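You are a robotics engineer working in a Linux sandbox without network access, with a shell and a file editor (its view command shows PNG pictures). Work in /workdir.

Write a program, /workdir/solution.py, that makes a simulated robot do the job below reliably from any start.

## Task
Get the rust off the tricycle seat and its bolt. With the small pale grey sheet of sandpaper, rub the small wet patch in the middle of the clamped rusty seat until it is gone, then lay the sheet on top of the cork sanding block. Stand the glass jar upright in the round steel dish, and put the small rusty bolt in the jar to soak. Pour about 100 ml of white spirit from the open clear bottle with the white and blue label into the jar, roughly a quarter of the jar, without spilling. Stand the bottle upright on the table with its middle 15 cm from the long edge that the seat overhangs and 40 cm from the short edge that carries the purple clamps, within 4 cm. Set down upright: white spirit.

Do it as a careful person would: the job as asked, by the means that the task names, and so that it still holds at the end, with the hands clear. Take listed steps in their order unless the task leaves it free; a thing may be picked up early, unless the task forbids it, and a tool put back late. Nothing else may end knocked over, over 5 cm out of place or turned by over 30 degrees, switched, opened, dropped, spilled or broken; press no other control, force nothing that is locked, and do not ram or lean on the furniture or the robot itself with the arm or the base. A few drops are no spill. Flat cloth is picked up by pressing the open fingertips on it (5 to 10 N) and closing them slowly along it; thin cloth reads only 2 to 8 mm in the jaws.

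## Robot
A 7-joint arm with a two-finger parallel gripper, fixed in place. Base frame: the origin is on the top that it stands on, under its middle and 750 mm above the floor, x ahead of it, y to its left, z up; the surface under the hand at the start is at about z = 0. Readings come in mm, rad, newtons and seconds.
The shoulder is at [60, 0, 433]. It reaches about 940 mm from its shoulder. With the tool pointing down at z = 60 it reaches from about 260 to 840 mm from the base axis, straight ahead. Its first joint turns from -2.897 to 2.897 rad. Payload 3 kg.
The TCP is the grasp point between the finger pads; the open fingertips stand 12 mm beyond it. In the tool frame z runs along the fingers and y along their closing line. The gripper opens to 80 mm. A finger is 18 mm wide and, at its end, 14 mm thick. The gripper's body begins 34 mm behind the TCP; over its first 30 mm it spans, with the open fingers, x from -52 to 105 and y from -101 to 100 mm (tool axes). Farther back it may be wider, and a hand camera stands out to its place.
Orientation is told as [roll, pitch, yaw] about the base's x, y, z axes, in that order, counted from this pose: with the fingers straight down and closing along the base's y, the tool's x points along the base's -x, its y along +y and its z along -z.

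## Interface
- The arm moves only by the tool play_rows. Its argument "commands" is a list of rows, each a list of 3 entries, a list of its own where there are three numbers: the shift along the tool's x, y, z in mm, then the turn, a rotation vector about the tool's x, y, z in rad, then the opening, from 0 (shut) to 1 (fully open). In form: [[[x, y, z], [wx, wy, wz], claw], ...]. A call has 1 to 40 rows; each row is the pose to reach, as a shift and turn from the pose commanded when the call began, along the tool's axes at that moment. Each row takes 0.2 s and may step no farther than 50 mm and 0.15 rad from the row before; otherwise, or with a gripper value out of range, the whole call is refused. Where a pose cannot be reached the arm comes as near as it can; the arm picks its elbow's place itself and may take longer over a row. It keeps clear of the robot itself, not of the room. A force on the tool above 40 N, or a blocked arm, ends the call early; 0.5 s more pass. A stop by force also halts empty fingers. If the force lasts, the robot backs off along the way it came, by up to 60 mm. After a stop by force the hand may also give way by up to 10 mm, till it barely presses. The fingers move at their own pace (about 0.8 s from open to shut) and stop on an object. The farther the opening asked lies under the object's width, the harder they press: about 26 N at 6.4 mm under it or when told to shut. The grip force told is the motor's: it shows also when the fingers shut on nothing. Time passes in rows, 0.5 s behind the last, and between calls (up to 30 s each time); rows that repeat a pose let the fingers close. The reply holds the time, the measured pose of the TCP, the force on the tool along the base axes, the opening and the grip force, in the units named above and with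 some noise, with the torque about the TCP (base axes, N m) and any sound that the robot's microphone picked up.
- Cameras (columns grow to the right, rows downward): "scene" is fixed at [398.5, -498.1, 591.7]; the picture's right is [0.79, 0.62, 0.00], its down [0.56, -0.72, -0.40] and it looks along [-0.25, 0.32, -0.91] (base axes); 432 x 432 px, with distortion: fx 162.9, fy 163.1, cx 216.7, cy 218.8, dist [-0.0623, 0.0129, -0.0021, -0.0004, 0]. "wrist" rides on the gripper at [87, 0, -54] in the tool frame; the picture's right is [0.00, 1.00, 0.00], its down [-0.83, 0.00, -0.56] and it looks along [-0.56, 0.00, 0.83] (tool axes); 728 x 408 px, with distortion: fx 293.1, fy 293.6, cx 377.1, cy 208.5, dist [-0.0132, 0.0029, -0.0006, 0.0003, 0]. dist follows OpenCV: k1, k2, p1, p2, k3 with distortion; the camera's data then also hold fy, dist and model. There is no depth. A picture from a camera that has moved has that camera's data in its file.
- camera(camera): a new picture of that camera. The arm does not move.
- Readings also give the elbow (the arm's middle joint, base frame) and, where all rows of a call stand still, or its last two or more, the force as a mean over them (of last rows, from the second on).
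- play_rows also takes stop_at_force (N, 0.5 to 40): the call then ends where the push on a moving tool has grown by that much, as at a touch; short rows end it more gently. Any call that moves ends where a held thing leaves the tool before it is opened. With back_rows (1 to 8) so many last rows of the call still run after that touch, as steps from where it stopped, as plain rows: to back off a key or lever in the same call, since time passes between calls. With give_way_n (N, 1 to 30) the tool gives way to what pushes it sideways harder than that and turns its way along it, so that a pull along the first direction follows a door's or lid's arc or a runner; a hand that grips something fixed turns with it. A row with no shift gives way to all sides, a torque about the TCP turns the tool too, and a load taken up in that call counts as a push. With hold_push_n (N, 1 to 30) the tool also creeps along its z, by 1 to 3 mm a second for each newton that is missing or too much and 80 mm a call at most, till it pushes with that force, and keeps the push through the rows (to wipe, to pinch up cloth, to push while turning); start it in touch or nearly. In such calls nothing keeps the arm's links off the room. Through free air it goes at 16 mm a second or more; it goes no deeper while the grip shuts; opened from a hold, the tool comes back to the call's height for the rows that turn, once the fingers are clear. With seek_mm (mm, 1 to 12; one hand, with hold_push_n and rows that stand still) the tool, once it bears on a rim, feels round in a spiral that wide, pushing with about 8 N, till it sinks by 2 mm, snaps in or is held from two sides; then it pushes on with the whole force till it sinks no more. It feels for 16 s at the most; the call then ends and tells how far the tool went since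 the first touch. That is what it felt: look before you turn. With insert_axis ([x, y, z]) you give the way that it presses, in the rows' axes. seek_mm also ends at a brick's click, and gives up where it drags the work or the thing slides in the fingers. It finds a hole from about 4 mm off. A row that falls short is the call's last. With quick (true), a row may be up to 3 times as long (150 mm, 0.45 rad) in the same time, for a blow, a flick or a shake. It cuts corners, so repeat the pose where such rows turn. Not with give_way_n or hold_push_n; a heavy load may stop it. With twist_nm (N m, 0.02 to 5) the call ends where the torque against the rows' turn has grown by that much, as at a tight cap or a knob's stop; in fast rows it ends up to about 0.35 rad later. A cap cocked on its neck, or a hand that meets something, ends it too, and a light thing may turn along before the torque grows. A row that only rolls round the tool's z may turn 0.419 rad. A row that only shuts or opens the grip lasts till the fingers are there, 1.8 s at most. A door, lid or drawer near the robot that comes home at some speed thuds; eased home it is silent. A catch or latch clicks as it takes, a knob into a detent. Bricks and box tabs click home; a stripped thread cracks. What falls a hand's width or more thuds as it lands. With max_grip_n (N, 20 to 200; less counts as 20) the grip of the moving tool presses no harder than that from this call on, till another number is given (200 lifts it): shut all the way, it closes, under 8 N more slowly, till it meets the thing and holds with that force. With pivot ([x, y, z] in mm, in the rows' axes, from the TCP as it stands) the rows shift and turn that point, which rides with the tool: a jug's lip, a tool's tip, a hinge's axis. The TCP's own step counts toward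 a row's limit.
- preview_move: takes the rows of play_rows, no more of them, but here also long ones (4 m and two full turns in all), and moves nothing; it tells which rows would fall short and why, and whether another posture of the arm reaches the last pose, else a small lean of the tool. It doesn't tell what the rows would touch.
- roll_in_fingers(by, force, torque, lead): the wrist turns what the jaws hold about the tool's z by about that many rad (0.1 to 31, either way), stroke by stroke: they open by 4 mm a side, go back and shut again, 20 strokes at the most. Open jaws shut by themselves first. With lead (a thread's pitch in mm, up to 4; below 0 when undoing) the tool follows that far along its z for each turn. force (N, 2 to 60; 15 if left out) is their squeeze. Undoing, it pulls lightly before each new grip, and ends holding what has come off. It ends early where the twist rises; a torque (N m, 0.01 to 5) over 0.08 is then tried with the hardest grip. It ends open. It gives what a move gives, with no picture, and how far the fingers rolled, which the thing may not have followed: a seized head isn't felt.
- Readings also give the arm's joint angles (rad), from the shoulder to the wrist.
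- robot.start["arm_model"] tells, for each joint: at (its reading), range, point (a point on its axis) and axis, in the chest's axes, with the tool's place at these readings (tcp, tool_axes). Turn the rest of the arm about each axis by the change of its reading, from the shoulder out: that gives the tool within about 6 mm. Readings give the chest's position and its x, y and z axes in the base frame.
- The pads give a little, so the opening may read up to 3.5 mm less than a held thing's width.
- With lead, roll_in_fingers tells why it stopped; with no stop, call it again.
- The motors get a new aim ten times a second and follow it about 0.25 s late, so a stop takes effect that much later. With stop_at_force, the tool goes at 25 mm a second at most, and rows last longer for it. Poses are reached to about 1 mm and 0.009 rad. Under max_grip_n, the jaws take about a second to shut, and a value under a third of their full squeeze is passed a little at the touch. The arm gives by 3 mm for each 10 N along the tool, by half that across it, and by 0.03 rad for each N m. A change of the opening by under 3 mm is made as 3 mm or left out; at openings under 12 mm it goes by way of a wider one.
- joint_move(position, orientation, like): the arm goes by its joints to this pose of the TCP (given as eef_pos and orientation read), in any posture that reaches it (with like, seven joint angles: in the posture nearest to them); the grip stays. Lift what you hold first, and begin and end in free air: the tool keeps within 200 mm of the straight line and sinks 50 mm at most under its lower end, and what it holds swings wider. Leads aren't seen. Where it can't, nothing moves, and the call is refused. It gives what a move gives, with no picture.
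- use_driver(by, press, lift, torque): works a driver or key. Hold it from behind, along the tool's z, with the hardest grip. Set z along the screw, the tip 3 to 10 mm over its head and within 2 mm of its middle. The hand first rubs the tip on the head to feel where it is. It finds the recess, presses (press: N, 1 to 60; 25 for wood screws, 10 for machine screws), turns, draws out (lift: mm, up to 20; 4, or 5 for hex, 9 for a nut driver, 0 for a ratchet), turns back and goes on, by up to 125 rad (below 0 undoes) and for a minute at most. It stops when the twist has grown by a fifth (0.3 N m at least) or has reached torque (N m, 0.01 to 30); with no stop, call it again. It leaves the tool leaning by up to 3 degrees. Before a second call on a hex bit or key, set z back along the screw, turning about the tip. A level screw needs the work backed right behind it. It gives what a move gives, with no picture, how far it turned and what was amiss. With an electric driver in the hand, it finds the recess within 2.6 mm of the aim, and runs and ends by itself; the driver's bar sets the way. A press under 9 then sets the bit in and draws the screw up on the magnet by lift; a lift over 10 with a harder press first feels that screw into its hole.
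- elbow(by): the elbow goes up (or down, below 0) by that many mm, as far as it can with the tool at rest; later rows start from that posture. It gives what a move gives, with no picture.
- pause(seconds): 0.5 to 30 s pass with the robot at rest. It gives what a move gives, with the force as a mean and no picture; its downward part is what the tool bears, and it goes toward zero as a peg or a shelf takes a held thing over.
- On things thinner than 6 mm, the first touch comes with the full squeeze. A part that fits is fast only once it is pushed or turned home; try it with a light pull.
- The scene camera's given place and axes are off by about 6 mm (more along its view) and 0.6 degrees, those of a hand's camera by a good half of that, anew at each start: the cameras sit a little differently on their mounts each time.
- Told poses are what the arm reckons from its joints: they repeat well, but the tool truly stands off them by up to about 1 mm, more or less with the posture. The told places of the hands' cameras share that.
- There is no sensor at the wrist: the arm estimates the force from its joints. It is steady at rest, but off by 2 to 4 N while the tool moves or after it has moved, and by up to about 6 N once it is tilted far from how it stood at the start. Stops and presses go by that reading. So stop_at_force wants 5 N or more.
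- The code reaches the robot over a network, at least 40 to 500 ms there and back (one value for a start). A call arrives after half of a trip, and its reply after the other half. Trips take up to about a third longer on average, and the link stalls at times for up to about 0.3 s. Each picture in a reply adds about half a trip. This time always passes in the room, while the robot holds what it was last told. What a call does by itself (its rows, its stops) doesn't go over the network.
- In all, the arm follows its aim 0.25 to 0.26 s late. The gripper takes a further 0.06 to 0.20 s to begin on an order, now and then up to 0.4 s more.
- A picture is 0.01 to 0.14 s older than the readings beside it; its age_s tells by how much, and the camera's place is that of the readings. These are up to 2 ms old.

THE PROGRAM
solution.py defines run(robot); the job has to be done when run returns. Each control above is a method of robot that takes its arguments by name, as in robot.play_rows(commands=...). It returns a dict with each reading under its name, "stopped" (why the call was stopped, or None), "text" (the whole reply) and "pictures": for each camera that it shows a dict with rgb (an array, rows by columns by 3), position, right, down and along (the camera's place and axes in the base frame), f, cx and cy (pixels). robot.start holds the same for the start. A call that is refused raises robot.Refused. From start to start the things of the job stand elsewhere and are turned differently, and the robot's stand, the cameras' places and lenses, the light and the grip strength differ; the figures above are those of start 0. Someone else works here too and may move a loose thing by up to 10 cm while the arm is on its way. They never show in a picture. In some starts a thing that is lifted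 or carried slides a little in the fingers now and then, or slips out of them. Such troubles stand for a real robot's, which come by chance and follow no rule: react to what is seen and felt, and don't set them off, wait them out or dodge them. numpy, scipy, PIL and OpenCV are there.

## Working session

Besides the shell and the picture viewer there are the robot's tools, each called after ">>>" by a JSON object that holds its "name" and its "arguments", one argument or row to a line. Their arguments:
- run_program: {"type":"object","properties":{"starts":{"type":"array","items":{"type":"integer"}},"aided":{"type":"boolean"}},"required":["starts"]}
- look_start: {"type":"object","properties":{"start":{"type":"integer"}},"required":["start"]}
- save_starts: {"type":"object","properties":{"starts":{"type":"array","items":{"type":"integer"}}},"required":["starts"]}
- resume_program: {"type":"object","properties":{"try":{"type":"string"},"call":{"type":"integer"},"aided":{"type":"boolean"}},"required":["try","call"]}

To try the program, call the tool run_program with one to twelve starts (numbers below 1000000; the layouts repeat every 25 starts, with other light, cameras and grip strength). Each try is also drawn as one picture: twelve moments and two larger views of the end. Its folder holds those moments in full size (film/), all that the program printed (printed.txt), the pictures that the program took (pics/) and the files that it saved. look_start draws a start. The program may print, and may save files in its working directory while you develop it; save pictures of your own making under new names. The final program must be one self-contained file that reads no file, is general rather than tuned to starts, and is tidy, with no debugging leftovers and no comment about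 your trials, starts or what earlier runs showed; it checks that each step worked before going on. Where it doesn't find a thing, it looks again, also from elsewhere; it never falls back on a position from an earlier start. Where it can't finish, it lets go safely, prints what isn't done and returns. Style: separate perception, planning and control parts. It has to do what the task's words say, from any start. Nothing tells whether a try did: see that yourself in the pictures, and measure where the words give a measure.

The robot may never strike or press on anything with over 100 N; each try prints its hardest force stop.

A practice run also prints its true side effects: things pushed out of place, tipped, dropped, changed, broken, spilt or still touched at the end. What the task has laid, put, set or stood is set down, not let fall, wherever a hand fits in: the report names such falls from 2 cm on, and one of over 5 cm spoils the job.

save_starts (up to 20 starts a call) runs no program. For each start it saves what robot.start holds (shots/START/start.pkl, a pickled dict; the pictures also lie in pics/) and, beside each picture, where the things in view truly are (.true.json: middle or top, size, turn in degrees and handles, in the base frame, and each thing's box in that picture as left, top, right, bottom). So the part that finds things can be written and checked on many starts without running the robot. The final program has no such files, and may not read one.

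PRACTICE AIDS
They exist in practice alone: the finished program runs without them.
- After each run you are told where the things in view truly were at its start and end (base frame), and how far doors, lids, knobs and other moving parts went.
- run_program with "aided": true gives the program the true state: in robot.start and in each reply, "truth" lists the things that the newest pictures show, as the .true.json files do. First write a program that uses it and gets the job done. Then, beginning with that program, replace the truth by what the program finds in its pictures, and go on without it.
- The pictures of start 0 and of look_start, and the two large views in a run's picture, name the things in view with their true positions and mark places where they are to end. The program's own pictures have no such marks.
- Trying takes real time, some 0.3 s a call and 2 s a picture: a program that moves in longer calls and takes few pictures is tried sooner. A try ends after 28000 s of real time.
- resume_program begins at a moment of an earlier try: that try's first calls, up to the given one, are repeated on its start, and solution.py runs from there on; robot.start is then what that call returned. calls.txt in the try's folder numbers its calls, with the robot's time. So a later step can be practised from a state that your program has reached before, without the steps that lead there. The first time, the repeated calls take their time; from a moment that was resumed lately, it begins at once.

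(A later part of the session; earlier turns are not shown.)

>>> {"name": "run_program", "arguments": {
  "starts": [4,12,0,15],
  "aided": true
}}

```text
start 4: the program ran to its end; ended at 332 s after 101 calls; force stops 0; side effects: none; picture: runs/041_start4/film.png
truly, at the start (base frame, mm): sandpaper middle [219.0, 318.0, 1.0], its own corners [[173.0, 324.0, 0.0], [245.0, 280.0, 0.0], [265.0, 312.0, 0.0], [194.0, 357.0, 0.0]], 100% lying open; sanding block middle [505.0, 350.0, 15.0], turned -40.0 degrees; glass jar middle [59.0, 293.0, 50.0], turned 114.0 degrees; steel parts dish middle [249.0, -7.0, 21.0], turned -148.0 degrees; rusty bolt middle [268.0, 339.0, 15.0], turned -3.0 degrees; white spirit bottle middle [368.0, 373.0, 122.0], turned 39.0 degrees; work table top [530.0, 7.0, 0.0], turned -45.0 degrees
truly, at the end (base frame, mm): sandpaper middle [506.0, 350.0, 34.0], its own corners [[467.0, 359.0, 32.0], [522.0, 311.0, 34.0], [546.0, 340.0, 32.0], [491.0, 388.0, 32.0]], 96% lying open; sanding block middle [505.0, 350.0, 15.0], turned -40.0 degrees; glass jar middle [106.0, 411.0, 50.0], turned 123.0 degrees; steel parts dish middle [249.0, -7.0, 21.0], turned -148.0 degrees; rusty bolt middle [268.0, 339.0, 15.0], turned -3.0 degrees; white spirit bottle middle [368.0, 373.0, 122.0], turned 39.0 degrees; work table top [530.0, 7.0, 0.0], turned -45.0 degrees; side bar clamp middle [86.0, 574.0, -112.0], turned -32.0 degrees; tricycle seat middle [243.0, 597.0, 8.0], turned -45.0 degrees; side clamp release lever middle [53.0, 594.0, -40.0], turned to -0.0 degrees (shut 0.0, open 12.0); side clamp jaw middle [58.0, 592.0, -72.0], slid to 45.6 (shut 0.0, open 195.0); corner bar clamp middle [198.0, 694.0, -112.0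], turned -43.0 degrees; corner clamp release lever middle [169.0, 720.0, -40.0], turned to -0.0 degrees (shut 0.0, open 12.0); side clamp trigger middle [12.0, 620.0, -93.0], turned to -0.0 degrees (shut 0.0, open 17.0); corner clamp jaw middle [173.0, 716.0, -72.0], slid to 45.6 (shut 0.0, open 195.0)
truly, parts that move: cordless drill gear slider slides from 0 (shut) to 14 (open) mm: 0 at the start, 0 to 0 on the way, 0 at the end; lamp head turns from -30 (shut) to 30 (open) degrees: 0 at the start, 0 to 0 on the way, 0 at the end; lamp button slides from 0 (shut) to 4 (open) mm: -0 at the start, -0 to -0 on the way, -0 at the end; cordless drill wire brush turns from 0 (shut) to 360 (open) degrees: 0 at the start, 0 to 0 on the way, 0 at the end; cordless drill reversing slider slides from 0 (shut) to 6 (open) mm: 0 at the start, 0 to 0 on the way, 0 at the end; side clamp release lever turns from 0 (shut) to 12 (open) degrees: -0 at the start, -0 to -0 on the way, -0 at the end; corner clamp release lever turns from 0 (shut) to 12 (open) degrees: -0 at the start, -0 to -0 on the way, -0 at the end; side clamp jaw slides from 0 (shut) to 195 (open) mm: 45.6 at the start, 45.6 to 45.6 on the way, 45.6 at the end
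Trouble: there is no clear way for the arm
Trouble: there is no clear way for the arm
Trouble: there is no clear way for the arm
Trouble: there is no clear way for the arm
Not done: standing the jar in the dish; putting the bolt in the jar; pouring the white spirit into the jar; standing the bottle at its place

start 12: the program ran to its end; ended at 181 s after 58 calls; force stops 0; side effects: none; picture: runs/041_start12/film.png
truly, at the start (base frame, mm): sandpaper middle [380.0, 70.0, 1.0], its own corners [[352.0, 107.0, 0.0], [371.0, 25.0, 0.0], [408.0, 33.0, 0.0], [389.0, 115.0, 0.0]], 100% lying open; sanding block middle [470.0, 56.0, 15.0], turned 13.0 degrees; glass jar middle [107.0, 275.0, 50.0], turned -153.0 degrees; steel parts dish middle [168.0, -203.0, 21.0], turned -82.0 degrees; rusty bolt middle [262.0, 29.0, 15.0], turned -63.0 degrees; white spirit bottle middle [498.0, -163.0, 122.0], turned -175.0 degrees; work table top [380.0, -370.0, 0.0], turned -90.0 degrees
truly, at the end (base frame, mm): sandpaper middle [380.0, 70.0, 1.0], its own corners [[352.0, 107.0, 0.0], [371.0, 25.0, 0.0], [408.0, 33.0, 0.0], [389.0, 115.0, 0.0]], 100% lying open; sanding block middle [470.0, 56.0, 15.0], turned 13.0 degrees; glass jar middle [107.0, 275.0, 50.0], turned -153.0 degrees; steel parts dish middle [168.0, -203.0, 21.0], turned -82.0 degrees; white spirit bottle middle [498.0, -163.0, 122.0], turned -175.0 degrees; work table top [380.0, -370.0, 0.0], turned -90.0 degrees; tricycle seat middle [594.0, 250.0, 8.0], turned -90.0 degrees; corner bar clamp middle [630.0, 351.0, -112.0], turned -88.0 degrees; side bar clamp middle [467.0, 345.0, -112.0], turned -77.0 degrees; corner clamp release lever middle [629.0, 389.0, -40.0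], turned to -0.0 degrees (shut 0.0, open 12.0); corner clamp jaw middle [629.0, 384.0, -72.0], slid to 45.6 (shut 0.0, open 195.0); side clamp release lever middle [458.0, 383.0, -40.0], turned to -0.0 degrees (shut 0.0, open 12.0)
truly, parts that move: lamp head turns from -30 (shut) to 30 (open) degrees: 0 at the start, 0 to 0 on the way, 0 at the end; lamp button slides from 0 (shut) to 4 (open) mm: -0 at the start, -0 to -0 on the way, -0 at the end; cordless drill wire brush turns from 0 (shut) to 360 (open) degrees: 0 at the start, 0 to 0 on the way, 0 at the end; cordless drill gear slider slides from 0 (shut) to 14 (open) mm: 0 at the start, 0 to 0 on the way, 0 at the end; cordless drill reversing slider slides from 0 (shut) to 6 (open) mm: 0 at the start, 0 to 0 on the way, 0 at the end; side clamp release lever turns from 0 (shut) to 12 (open) degrees: -0 at the start, -0 to -0 on the way, -0 at the end; corner clamp release lever turns from 0 (shut) to 12 (open) degrees: -0 at the start, -0 to -0 on the way, -0 at the end; side clamp jaw slides from 0 (shut) to 195 (open) mm: 45.6 at the start, 45.6 to 45.6 on the way, 45.6 at the end
Trouble: there is no clear way for the arm
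Trouble: there is no clear way for the arm
Trouble: there is no clear way for the arm
Trouble: there is no clear way for the arm
Not done: rubbing the wet patch off the seat; laying the sheet on the block; standing the jar in the dish; putting the bolt in the jar; pouring the white spirit into the jar; standing the bottle at its place

start 0: the program ran to its end; ended at 195 s after 69 calls; force stops 0; side effects: none; picture: runs/041_start0/film.png
truly, at the start (base frame, mm): sandpaper middle [354.0, -184.0, 1.0], its own corners [[360.0, -138.0, 0.0], [315.0, -209.0, 0.0], [347.0, -230.0, 0.0], [392.0, -158.0, 0.0]], 100% lying open; sanding block middle [455.0, -281.0, 15.0], turned -117.0 degrees; glass jar middle [332.0, 158.0, 50.0], turned -11.0 degrees; steel parts dish middle [156.0, -243.0, 21.0], turned 32.0 degrees; white spirit bottle middle [367.0, -418.0, 122.0], turned 123.0 degrees; work table top [42.0, -495.0, 0.0], turned -135.0 degrees; lamp head middle [194.0, -535.0, 218.0], turned to 0.0 degrees (shut -30.0, open 30.0); lamp button middle [207.0, -523.0, 145.0], slid to -0.0 (shut 0.0, open 4.0); cordless drill middle [44.0, -423.0, 146.0], turned -135.0 degrees; work lamp middle [189.0, -540.0, 142.0], turned 43.0 degrees; grey primer can cap middle [165.0, -667.0, 186.0], turned -125.0 degrees; red paint can cap middle [107.0, -730.0, 186.0], turned -150.0 degrees; battery pack middle [189.0, -540.0, 28.0], turned 43.0 degrees; grey primer spray can middle [165.0, -667.0, 90.0], turned -125.0 degrees; battery pack middle [64.0, -403.0, 28.0], turned -135.0 degrees
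truly, at the end (base frame, mm): sandpaper middle [354.0, -184.0, 1.0], its own corners [[360.0, -138.0, 0.0], [315.0, -209.0, 0.0], [347.0, -230.0, 0.0], [392.0, -158.0, 0.0]], 100% lying open; sanding block middle [455.0, -281.0, 15.0], turned -117.0 degrees; glass jar middle [332.0, 158.0, 50.0], turned -11.0 degrees; steel parts dish middle [156.0, -243.0, 21.0], turned 32.0 degrees; white spirit bottle middle [367.0, -418.0, 122.0], turned 123.0 degrees; work table top [42.0, -495.0, 0.0], turned -135.0 degrees; side bar clamp middle [609.0, -51.0, -112.0], turned -122.0 degrees; side clamp jaw middle [627.0, -23.0, -72.0], slid to 45.6 (shut 0.0, open 195.0); tricycle seat middle [632.0, -208.0, 8.0], turned -135.0 degrees
truly, parts that move: lamp head turns from -30 (shut) to 30 (open) degrees: 0 at the start, 0 to 0 on the way, 0 at the end; lamp button slides from 0 (shut) to 4 (open) mm: -0 at the start, -0 to -0 on the way, -0 at the end; cordless drill gear slider slides from 0 (shut) to 14 (open) mm: 0 at the start, 0 to 0 on the way, 0 at the end; cordless drill reversing slider slides from 0 (shut) to 6 (open) mm: 0 at the start, 0 to 0 on the way, 0 at the end; cordless drill trigger slides from 0 (shut) to 9 (open) mm: -0 at the start, -0 to -0 on the way, -0 at the end; cordless drill wire brush turns from 0 (shut) to 360 (open) degrees: 0 at the start, 0 to 0 on the way, 0 at the end; side clamp jaw slides from 0 (shut) to 195 (open) mm: 45.6 at the start, 45.6 to 45.6 on the way, 45.6 at the end; corner clamp release lever turns from 0 (shut) to 12 (open) degrees: -0 at the start, -0 to -0 on the way, -0 at the end
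Trouble: the jar is not to be seen
Not done: rubbing the wet patch off the seat; laying the sheet on the block; standing the jar in the dish; putting the bolt in the jar; pouring the white spirit into the jar; standing the bottle at its place

start 15: the program ran to its end; ended at 427 s after 129 calls; force stops 0; side effects: brush jar is still touched; picture: runs/041_start15/film.png
truly, at the start (base frame, mm): sandpaper middle [380.0, 370.0, 1.0], its own corners [[352.0, 407.0, 0.0], [371.0, 325.0, 0.0], [408.0, 333.0, 0.0], [389.0, 415.0, 0.0]], 100% lying open; sanding block middle [500.0, 373.0, 15.0], turned -31.0 degrees; glass jar middle [153.0, 281.0, 50.0], turned 100.0 degrees; steel parts dish middle [319.0, 196.0, 21.0], turned -79.0 degrees; white spirit bottle middle [540.0, 224.0, 122.0], turned -142.0 degrees; work table top [380.0, -70.0, 0.0], turned -90.0 degrees; lamp head middle [515.0, 9.0, 218.0], turned to 0.0 degrees (shut -30.0, open 30.0); lamp button middle [516.0, 26.0, 145.0], slid to -0.0 (shut 0.0, open 4.0); cordless drill middle [330.0, -18.0, 146.0], turned -90.0 degrees; work lamp middle [515.0, 2.0, 142.0], turned 88.0 degrees; grey primer can cap middle [588.0, -105.0, 186.0], turned -80.0 degrees; battery pack middle [330.0, 10.0, 28.0], turned -90.0 degrees; battery pack middle [515.0, 2.0, 28.0], turned 88.0 degrees
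truly, at the end (base frame, mm): sandpaper middle [494.0, 377.0, 34.0], its own corners [[453.0, 376.0, 30.0], [514.0, 342.0, 33.0], [535.0, 374.0, 33.0], [469.0, 410.0, 31.0]], 99% lying open; sanding block middle [500.0, 373.0, 15.0], turned -30.0 degrees; glass jar middle [66.0, 577.0, 176.0], turned -70.0 degrees; steel parts dish middle [319.0, 196.0, 21.0], turned -79.0 degrees; white spirit bottle middle [540.0, 224.0, 122.0], turned -142.0 degrees; work table top [380.0, -70.0, 0.0], turned -90.0 degrees
truly, parts that move: lamp head turns from -30 (shut) to 30 (open) degrees: 0 at the start, 0 to 0 on the way, 0 at the end; lamp button slides from 0 (shut) to 4 (open) mm: -0 at the start, -0 to -0 on the way, -0 at the end; cordless drill gear slider slides from 0 (shut) to 14 (open) mm: 0 at the start, 0 to 0 on the way, 0 at the end; cordless drill reversing slider slides from 0 (shut) to 6 (open) mm: 0 at the start, 0 to 0 on the way, 0 at the end; cordless drill wire brush turns from 0 (shut) to 360 (open) degrees: 0 at the start, -0.1 to 0 on the way, -0.1 at the end; cordless drill trigger slides from 0 (shut) to 9 (open) mm: -0 at the start, -0 to -0 on the way, -0 at the end; corner clamp release lever turns from 0 (shut) to 12 (open) degrees: -0 at the start, -0 to -0 on the way, -0 at the end; side clamp release lever turns from 0 (shut) to 12 (open) degrees: -0 at the start, -0 to -0 on the way, -0 at the end
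Trouble: the jar is not to be seen
Not done: putting the bolt in the jar; pouring the white spirit into the jar; standing the bottle at its place
```

```bash
cd /workdir; wc -l src/*; ls runs | tail -8
```

```text
   89 src/a_head.py
   46 src/b_things.py
  180 src/c_view.py
  215 src/d_find.py
  130 src/e_room.py
  116 src/f_bottle.py
  127 src/g_scene.py
   77 src/k_kin.py
  228 src/p_plan.py
  319 src/q_routes.py
  130 src/r_arm.py
  107 src/s_scout.py
  307 src/t_job.py
 2071 total
040_start18
040_start43
040_start68
040_start93
041_start0
041_start12
041_start15
041_start4
```

```bash
cd /workdir; for s in 0 15 12 4; do echo "=== $s"; cut -c1-200 runs/041_start$s/dev.txt | uniq | tail -45; done
```

```text
=== 0
middle [-424.9  101.5    0. ] [0.79, 0.49]
build True 51s goal [-319.2  119.9] seat [-636.9  240.1] mount [ 1.7 -2.2  5.5  0.4 -0.  -0.3] [0.58, 0.81, 0.35, 0.93, 0.78, 0.87] ['2.5', '2.3', '996.4', '3.2', '1.4', '0.4'] {'jar'}
build True 47s goal [-319.4  119.1] seat [-636.7  239.1] mount [ 1.6 -2.4  5.5  0.4 -0.  -0.3] [0.58, 0.84, 0.34, 1.08, 0.78, 0.87] ['2.5', '2.3', '996.4', '3.2', '1.4', '0.4'] {'jar'}
== survey True t 92.8
  choose raised NoWay('there is no clear way for the arm') in clear_doubts/locate/look_from/go
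  plan look_from way1  mark 0.46 lean 14 1s
#20 look jar None [0.24] 
#21 look jar None [0.2, 0.25] 
  plan look_from way1 J mark 0.25 lean 14 1s
#22 look jar None [0.29, 0.14] 
#23 look jar None [0.27] 
#24 look jar None [0.17, 0.38] 
#25 look jar None [0.37] 
  plan look_from way2 J mark 0.38 lean 28 1s
#26 look jar None [0.35, 0.2] 
#27 look jar None [0.22] 
#28 look jar None [0.32] 
  plan look_from way2  mark 0.60 lean 28 1s
#29 look jar None [0.19] 
#30 look jar None [0.17] 
== rub_patch False t 194.6
== let_go True t 194.6
MB 437 cpu 114
=== 15
build True 47s goal [-322.2  122.4] seat [-646.   242.9] mount [ 3.4 -2.6 -1.7  0.5  0.5 -0.1] [0.5, 0.8, 0.51, 1.12, 0.81, 0.95] ['2.4', '3.5', '2.0', '1.2', '1.7', '2.1'] 
== survey True t 101.3
#20 patch [-621.   241.8] 1149 0.6
  plan approach way2  mark 0.93 lean -20 18s
#21 look sheet [-441.7    1.2    0. ] [1.03, 0.21, 0.0] err 2.1
  touch 1.8 w 49.9
held sheet w 2.2 grip 34.1 t 180.4
  touch 2.5 w 2.2
#22 rest 0.31 [-622.2  239.4]
== rub_patch True t 232.8
held sheet w 2.2 grip 34.3 t 232.8
#23 look block [-443.   119.9    0. ] [1.48] err 0.1
  touch 3.2 w 2.2
#24 look sheet [-450.5  109.9   30. ] [0.41, 1.05, 0.34] err 5.4
== lay_sheet True t 253.7
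  plan approach way2  mark 0.99 lean -25 5s
#25 look jar [-353.  -226.3    0. ] [0.85, 0.26] err 2.1
held jar w 5.6 grip 34.2 t 280.9
#26 look dish [-268.   -60.1    0. ] [0.97] err 2.1
  touch 0.0 w 5.6
#27 look jar [-269.2  -62.6   14. ] [0.3, 0.79] err 1.3
== stand_jar True t 299.6
#28 look bolt [-466.8  -80.3    0. ] [0.93] err 2.4
held bolt w 4.7 grip 33.8 t 322.4
#29 look jar [-269.2  -61.3   14. ] [0.26, 0.83] err 2.0
#30 look jar None [0.29, 0.3] 
#31 look jar None [0.22, 0.23] 
#32 look jar None [0.25, 0.27] 
  plan look_from way1  mark 1.03 lean 14 1s
#33 look jar None [0.15, 0.22] 
#34 look jar None [0.25, 0.36] 
  plan look_from way2  mark -1.82 lean 28 1s
#35 look jar None [0.24, 0.22] 
#36 look jar None [0.28, 0.1] 
  plan look_from way2  mark 0.66 lean 28 1s
#37 look jar None [0.23, 0.0] 
#38 look jar None [0.27, 0.15] 
#39 look jar None [0.18] 
  choose raised NoWay('there is no clear way for the arm') in soak_bolt/see/locate/look_from/go
#40 look jar None [0.23] 
#41 look jar None [0.23] 
#42 look jar None [0.25] 
== soak_bolt False t 426.8
== let_go True t 426.8
MB 432 cpu 160
=== 12
middle [-456.4  -21.6    0. ] [0.65, 0.49]
build True 49s goal [-319.4  120.4] seat [-629.8  235.2] mount [ 0.5  0.4  2.8 -0.2 -0.  -0.2] [0.53, 0.78, 0.49, 0.91, 0.8, 0.94] ['1.9', '0.7', '2.0', '1.6', '1.4', '0.7'] 
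build True 47s goal [-319.9  119.9] seat [-629.8  234.1] mount [ 0.2  0.7  2.4 -0.2  0.  -0.2] [0.52, 0.81, 0.48, 1.03, 0.79, 0.94] ['1.9', '0.7', '1.8', '1.6', '486.4', '0.7'] 
== survey True t 108.7
#20 patch [-620.9  240.3] 1141 0.55
  choose raised NoWay('there is no clear way for the arm') in rub_patch/take_sheet/pick/approach/go
  pick raised NoWay('there is no clear way for the arm') in rub_patch/take_sheet
  choose raised NoWay('there is no clear way for the arm') in rub_patch/take_sheet/pick/approach/go
  pick raised NoWay('there is no clear way for the arm') in rub_patch/take_sheet
  choose raised NoWay('there is no clear way for the arm') in rub_patch/take_sheet/pick/approach/go
  pick raised NoWay('there is no clear way for the arm') in rub_patch/take_sheet
  choose raised NoWay('there is no clear way for the arm') in rub_patch/take_sheet/pick/approach/go
  pick raised NoWay('there is no clear way for the arm') in rub_patch/take_sheet
== rub_patch False t 180.5
== let_go True t 180.5
MB 433 cpu 117
=== 4
middle [-424.7    9.5    0. ] [0.7, 0.44]
build True 49s goal [-317.5  120.6] seat [-632.9  234.7] mount [ 0.1  2.6  2.5 -0.2 -0.   0.5] [0.58, 0.79, 0.57, 0.62, 0.78, 0.93] ['1.4', '0.9', '0.9', '1.4', '0.9', '0.4'] {'block'}
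build True 47s goal [-320.4  121.3] seat [-634.1  233.7] mount [ 0.   2.6  2.4 -0.2 -0.   0.5] [0.59, 0.81, 0.56, 0.61, 0.8, 0.93] ['1.4', '0.9', '0.9', '1.4', '0.9', '0.4'] {'block'}
== survey True t 97.1
#20 look block [-259.4  226.1    0. ] [0.86] err 1.6
#21 patch [-620.2  238.6] 1145 0.38
  plan approach way0 J mark 0.87 lean 0 12s
#22 look sheet [-438.8    0.7    0. ] [0.96] err 1.4
  touch 1.8 w 50.0
held sheet w 2.2 grip 40.0 t 182.0
  touch 3.0 w 2.2
#23 rest 0.43 [-618.7  239.7]
== rub_patch True t 234.6
held sheet w 2.2 grip 39.9 t 234.6
  plan approach way0 J mark 0.24 lean 0 0s
#24 look block [-259.4  226.1    0. ] [1.17] err 1.6
  touch 3.3 w 2.2
#25 look sheet [-252.3  224.3   30. ] [0.57, 1.01] err 7.5
== lay_sheet True t 256.3
  plan approach way4 J mark 0.73 lean 25 25s
#26 look jar [-535.1 -131.     0. ] [0.65] err 0.4
held jar w 5.1 grip 39.9 t 305.3
  choose raised NoWay('there is no clear way for the arm') in stand_jar/approach/go
held jar w 5.1 grip 40.0 t 308.3
  choose raised NoWay('there is no clear way for the arm') in stand_jar/approach/go
held jar w 5.1 grip 40.1 t 311.3
  choose raised NoWay('there is no clear way for the arm') in stand_jar/approach/go
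held jar w 5.1 grip 40.2 t 314.2
  choose raised NoWay('there is no clear way for the arm') in stand_jar/approach/go
== stand_jar False t 316.8
  touch 0.9 w 5.1
== let_go True t 331.8
MB 434 cpu 154
```

```bash
cd /workdir; cat src/a_head.py src/b_things.py src/c_view.py
```

```text
import itertools
import warnings
from dataclasses import dataclass, field, replace
from functools import cached_property, partial

import cv2
import numpy as np
from scipy import ndimage
from scipy.optimize import brentq, least_squares
from scipy.spatial.transform import Rotation

UP = np.array([0.0, 0.0, 1.0])
TOOL_DOWN = np.diag([-1.0, 1.0, -1.0])
DEG = np.pi / 180


class Trouble(Exception):
    """A step did not work."""


class NoWay(Trouble):
    """The arm cannot get there."""


class FellShort(Trouble):
    """The arm did not get where it was sent."""


class Lost(Trouble):
    """A thing is nowhere to be seen."""


def unit(v):
    v = np.asarray(v, float)
    return v / np.linalg.norm(v, axis=-1, keepdims=True)


def rotvec(matrix):
    return Rotation.from_matrix(matrix).as_rotvec()


def heading(angle):
    return np.stack([np.cos(angle), np.sin(angle), np.zeros_like(angle)], -1)


def bearing(v):
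    v = np.asarray(v, float)
    return np.arctan2(v[..., 1], v[..., 0])


def wrap(angle):
    return (angle + np.pi) % (2 * np.pi) - np.pi


def at_height(point, z):
    return np.array([point[0], point[1], z], float)


def apart(a, b):
    """Horizontal distance."""
    return float(np.hypot(a[0] - b[0], a[1] - b[1]))


def around(count):
    return np.arange(count) * 2 * np.pi / count


def cylinder(radius, heights):
    """Points round the z axis."""
    return np.vstack([heading(around(16)) * radius + UP * z for z in heights])


def pose(place, yaw, lean=0.0, roll=0.0):
    """A tool pose: the fingers lean from straight down toward yaw, and are rolled about themselves."""
    return np.array([*place, yaw, lean, roll], float)


def axes_of(poses):
    angles = np.asarray(poses, float)[..., 3:]
    flat = angles.reshape(-1, 3) * [1, -1, 1] + [0, np.pi, 0]
    return Rotation.from_euler("ZYZ", flat).as_matrix().reshape(*angles.shape, 3)


def shifted(tool_pose, shift):
    return tool_pose + np.r_[shift, 0, 0, 0]


def raised(tool_pose, height):
    return shifted(tool_pose, UP * height)
GOAL_FROM_LONG_EDGE, GOAL_FROM_SHORT_EDGE, GOAL_TOLERANCE = 150.0, 400.0, 30.0
POUR_VOLUME = 100.0

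TIP, FINGER_HALF_WIDTH, FULL_OPENING = 12.0, 9.0, 80.0
SHEET_SIZE = (85.0, 38.0)
BLOCK_SIZE = (110.0, 62.0, 30.0)
SEAT_TOP, SEAT_AREA, PATCH_RADIUS, CLAMP_TOP = 16.0, 36000.0, 18.0, 58.0
DISH_RADIUS, DISH_HEIGHT, DISH_FLOOR = 75.0, 42.0, 14.0
JAR_RADIUS, JAR_NECK, JAR_HEIGHT = 43.0, 38.5, 100.0
JAR_RIM = [(100.0, 35.5), (100.0, 38.0)]
JAR_BANDS = [(19.0, 42.5), (44.0, 42.5), (78.0, 41.5)]
BOLT_HEIGHT = 29.0
BOTTLE_FLOOR, BOTTLE_WALL = 3.0, 1.5
LABEL_FOOT, LABEL_TOP, RING_HEIGHT, RING_RADIUS = 24.0, 141.0, 221.0, 17.5
BOTTLE_RADIUS, BOTTLE_NECK, BOTTLE_HEIGHT = 38.0, 14.0, 243.0
BOTTLE_PROFILE = np.array([(0, 35), (6, 37.7), (156, 37.7), (162, 36.4), (170, 33), (200, 18.3), (210, 14.5), (243, 14)])
PLATE_CORNERS = np.array([(-195.0, -122.0, 70.0), (150.0, 216.0, 100.0)])
MOUNT_PLAY = np.array([3.0, 3.0, 3.0, 0.006, 0.006, 0.006])


def corner_distance(a, b):
    """Distance from the region where both signed distances are negative."""
    return np.hypot(np.maximum(a, 0), np.maximum(b, 0)) + np.minimum(np.maximum(a, b), 0)


@dataclass
class Solid:
    """An upright cylinder, ring or rounded box to keep clear of."""
    place: np.ndarray
    radius: float
    top: float
    half: tuple = (0.0, 0.0)
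    yaw: float = 0.0
    wall: float = np.inf

    def distance(self, points):
        x, y = points[..., 0] - self.place[0], points[..., 1] - self.place[1]
        cos, sin = np.cos(self.yaw), np.sin(self.yaw)
        side = corner_distance(np.abs(x * cos + y * sin) - self.half[0],
                               np.abs(y * cos - x * sin) - self.half[1]) - self.radius
        return corner_distance(np.maximum(side, -side - self.wall), points[..., 2] - self.top)


STAND_PLATE = Solid(np.array([-22.0, 48.0]), 0.0, 100.0, (173.0, 171.0))
STAND_MAST = Solid(np.array([-160.0, 180.0]), 35.0, 2000.0)
ARM_TRUNK = Solid(np.array([60.0, 0.0]), 85.0, 400.0)
class View:
    """A picture of the wrist camera, with the place and axes that the camera had."""

    def __init__(self, picture, hand_place, hand_axes, opening):
        self.rgb = np.asarray(picture["rgb"], np.float32)
        self.focal = np.array([picture["f"], picture.get("fy", picture["f"])])
        self.centre = np.array([picture["cx"], picture["cy"]])
        self.distortion = picture.get("dist", [0.0] * 5)
        self.told_place = np.array(picture["position"], float)
        self.told_axes = Rotation.from_matrix(np.array([picture[k] for k in ("right", "down", "along")]).T).as_matrix()
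        self.hand_place, self.hand_axes = hand_place, hand_axes
        self.correct(np.zeros(6))
        self.free = np.ones(self.rgb.shape[:2], np.float32)
        for side in (-1, 1):
            self.hide(self.at_hand([(x * half, side * (opening / 2 + y), z) for x in (-1, 1)
                                    for half, z, thick in ((13, TIP + 3, 19), (18, -30, 40)) for y in (-4, thick)]))

    def mounted(self, mount):
        """Place and axes of a camera that sits off its told mount by a shift and a turn."""
        return (self.told_place + self.told_axes @ mount[:3],
                self.told_axes @ Rotation.from_rotvec(mount[3:]).as_matrix())

    def correct(self, mount):
        self.place, self.axes = self.mounted(mount)

    def project(self, points):
        """Pixel columns and rows; far off the picture for points that the camera cannot see."""
        local = (points - self.place) @ self.axes
        x, y = np.moveaxis(local[..., :2] / np.maximum(local[..., 2:], 1e-3), -1, 0).clip(-3, 3)
        k1, k2, p1, p2, _ = self.distortion
        square = x * x + y * y
        gain = 1 + k1 * square + k2 * square ** 2
        bent = np.stack([x * gain + 2 * p1 * x * y + p2 * (square + 2 * x * x),
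                         y * gain + 2 * p2 * x * y + p1 * (square + 2 * y * y)], -1)
        return np.where(local[..., 2:] > 1, bent * self.focal + self.centre, -1000.0)

    def at_hand(self, points):
        """Points in tool axes, turned into the base frame."""
        return self.hand_place + np.asarray(points) @ self.hand_axes.T

    def placed(self, bottle):
        """A bottle's pose, turned from tool axes into the base frame."""
        return BottlePose(self.at_hand(bottle.middle), bottle.axis @ self.hand_axes.T)

    def hide(self, corners):
        """Leaves out the part of the picture that a body covers."""
        pixels = self.project(corners)
        pixels = pixels[pixels[:, 0] > -999]
        if len(pixels):
            cv2.fillConvexPoly(self.free, cv2.convexHull(pixels.astype(np.int32)), 0.0)

    def sample(self, image, points):
        """The image's values where the points appear."""
        pixels = self.project(points).astype(np.float32)
        rows = pixels.reshape(-1, pixels.shape[-2], 2)
        values = cv2.remap(image, rows[..., 0], rows[..., 1], cv2.INTER_LINEAR, borderMode=cv2.BORDER_REPLICATE)
        return values.reshape(points.shape[:-1] + image.shape[2:])

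    def sees(self, points):
        """Whether the points are in the picture, and hidden neither by the fingers nor by the robot's plate."""
        pixels = self.project(points)
        inside = ((pixels > 1) & (pixels < np.array(self.rgb.shape[1::-1]) - 2)).all(-1)
        return inside & (self.sample(self.free, points) > 0.99) & ~behind_plate(self.place, points)

    def sharpness(self, points):
        """Pixels for each mm across the line of sight."""
        return self.focal[0] / np.maximum((points - self.place) @ self.axes[:, 2], 1)

    @cached_property
    def shade(self):
        """Logarithm of the brightness: contrasts in it do not depend on the light."""
        return np.log(self.rgb.mean(2) + 8)

    @cached_property
    def tint(self):
        """Red against green and blue against green, as logarithms."""
        logs = np.log(cv2.GaussianBlur(self.rgb, (0, 0), 0.8) + 8)
        return logs[..., [0, 2]] - logs[..., 1:2]


def behind_plate(eye, points):
    low, high = (PLATE_CORNERS - eye)[:, None] / ((points - eye).reshape(-1, 3) + 1e-9)
    enter, leave = np.minimum(low, high).max(1), np.maximum(low, high).min(1)
    return ((enter < leave) & (enter > 0) & (enter < 1)).reshape(points.shape[:-1])


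class Grid:
    """Square cells on a level plane round a middle; rows run along x and columns along y."""

    def __init__(self, middle, half, cell):
        count = int(np.ceil(half / cell))
        steps = np.arange(-count, count + 1) * cell
        self.cell, self.shape = cell, (len(steps), len(steps))
        self.corner = np.asarray(middle[:2], float) + steps[0]
        self.xy = np.asarray(middle[:2], float) + np.stack(np.meshgrid(steps, steps, indexing="ij"), -1)

    def at(self, z):
        return np.dstack([self.xy, np.full(self.shape, float(z))])

    def index(self, points):
        """Rows and columns of the cells that hold the points, or of the nearest at the border."""
        cells = np.rint((points[..., :2] - self.corner) / self.cell).astype(int).clip(0, self.shape[0] - 1)
        return cells[..., 0], cells[..., 1]

    def best(self, score):
        cell = np.unravel_index(np.argmax(score), self.shape)
        return at_height(self.xy[cell], 0), float(score[cell])


def blur(image, sigma):
    return cv2.GaussianBlur(np.asarray(image, np.float32), (0, 0), sigma)


def grain(image, sigma):
    """Fine detail of even contrast, as bytes."""
    detail = blur(image, 0.7) - blur(image, sigma)
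    detail /= np.sqrt(blur(detail ** 2, 2 * sigma)) + 0.008
    return np.clip(128 + 50 * detail, 0, 255).astype(np.uint8)


def find_mount(views, grid):
    """How the camera sits off its told mount: so that the marks on the bench agree between the views."""
    ground = grid.at(0)
    plans = [grain(view.sample(view.shade, ground), 4) for view in views]
    clear = [ndimage.binary_erosion(view.sees(ground) & (np.linalg.norm(ground - view.place, axis=2) < 750),
                                    iterations=10) for view in views]
    matches = []
    for i, j in itertools.combinations(range(len(views)), 2):
        marks = cv2.goodFeaturesToTrack(plans[i], 150, 0.05, 12, mask=(clear[i] & clear[j]).astype(np.uint8),
                                        blockSize=9)
        if marks is None:
            continue
        found, kept, error = cv2.calcOpticalFlowPyrLK(plans[i], plans[j], marks, None, winSize=(21, 21), maxLevel=2)
        kept = (kept[:, 0] > 0) & (error[:, 0] < 22) & (np.abs(found - marks).max((1, 2)) * grid.cell < 20)
        spots = [np.c_[grid.corner + cells[kept, 0, ::-1] * grid.cell, np.zeros(kept.sum())] for cells in (marks, found)]
        matches.append([(views[k], (spot - views[k].place) @ views[k].axes) for k, spot in zip((i, j), spots)])

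    def on_bench(view, rays, mount):
        place, axes = view.mounted(mount)
        rays = rays @ axes.T
        return place[:2] - rays[:, :2] * place[2] / rays[:, 2:]

    def misfit(mount):
        gaps = [(on_bench(*first, mount) - on_bench(*second, mount)).ravel() for first, second in matches]
        return np.concatenate(gaps + [mount / MOUNT_PLAY])

    mount = np.zeros(6)
    for tolerance in (3.0, 0.6):
        mount = least_squares(misfit, mount, loss="cauchy", f_scale=tolerance, x_scale=MOUNT_PLAY).x
    return mount


class Relief:
    """The heights of the surfaces that two views from side by side show."""

    SHIFTS = 128

    def __init__(self, first, second):
        if (second.place - first.place) @ first.axes[:, 0] < 0:
            first, second = second, first
        base = second.place - first.place
        down = unit(np.cross(first.axes[:, 2] + second.axes[:, 2], base))
        self.place, self.axes = first.place, np.array([unit(base), down, np.cross(unit(base), down)]).T
        self.focal, self.centre = first.focal[0], first.centre + [self.SHIFTS, 0]
        pixels = np.dstack(np.meshgrid(np.arange(first.rgb.shape[1] + self.SHIFTS), np.arange(first.rgb.shape[0])))
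        rays = np.dstack([(pixels - self.centre) / self.focal, np.ones(pixels.shape[:2])]) @ self.axes.T
        images = [grain(view.sample(view.shade, view.place + 150 * rays), 3) for view in (first, second)]
        matcher = cv2.StereoSGBM_create(0, self.SHIFTS, 7, P1=400, P2=3200, disp12MaxDiff=1, preFilterCap=63,
                                        uniquenessRatio=12, speckleWindowSize=120, speckleRange=1)
        shift = matcher.compute(*images) / 16
        points = first.place + rays * (self.focal * np.linalg.norm(base) / np.maximum(shift, 1))[..., None]
        known = (shift > 2) & (rays[..., 2] < -0.1) & first.sees(points) & second.sees(points)
        self.image = np.pad(np.where(known, points[..., 2], np.nan), 1, constant_values=np.nan)

    def heights(self, points):
        """The height of what is seen in the direction of each point; NaN where that is not known."""
        local = (points - self.place) @ self.axes
        pixels = local[..., :2] / np.maximum(local[..., 2:], 1e-3) * self.focal + self.centre + 1.5
        columns, rows = np.moveaxis(pixels.clip(0, np.array(self.image.shape[::-1]) - 1).astype(int), -1, 0)
        return self.image[rows, columns]
```

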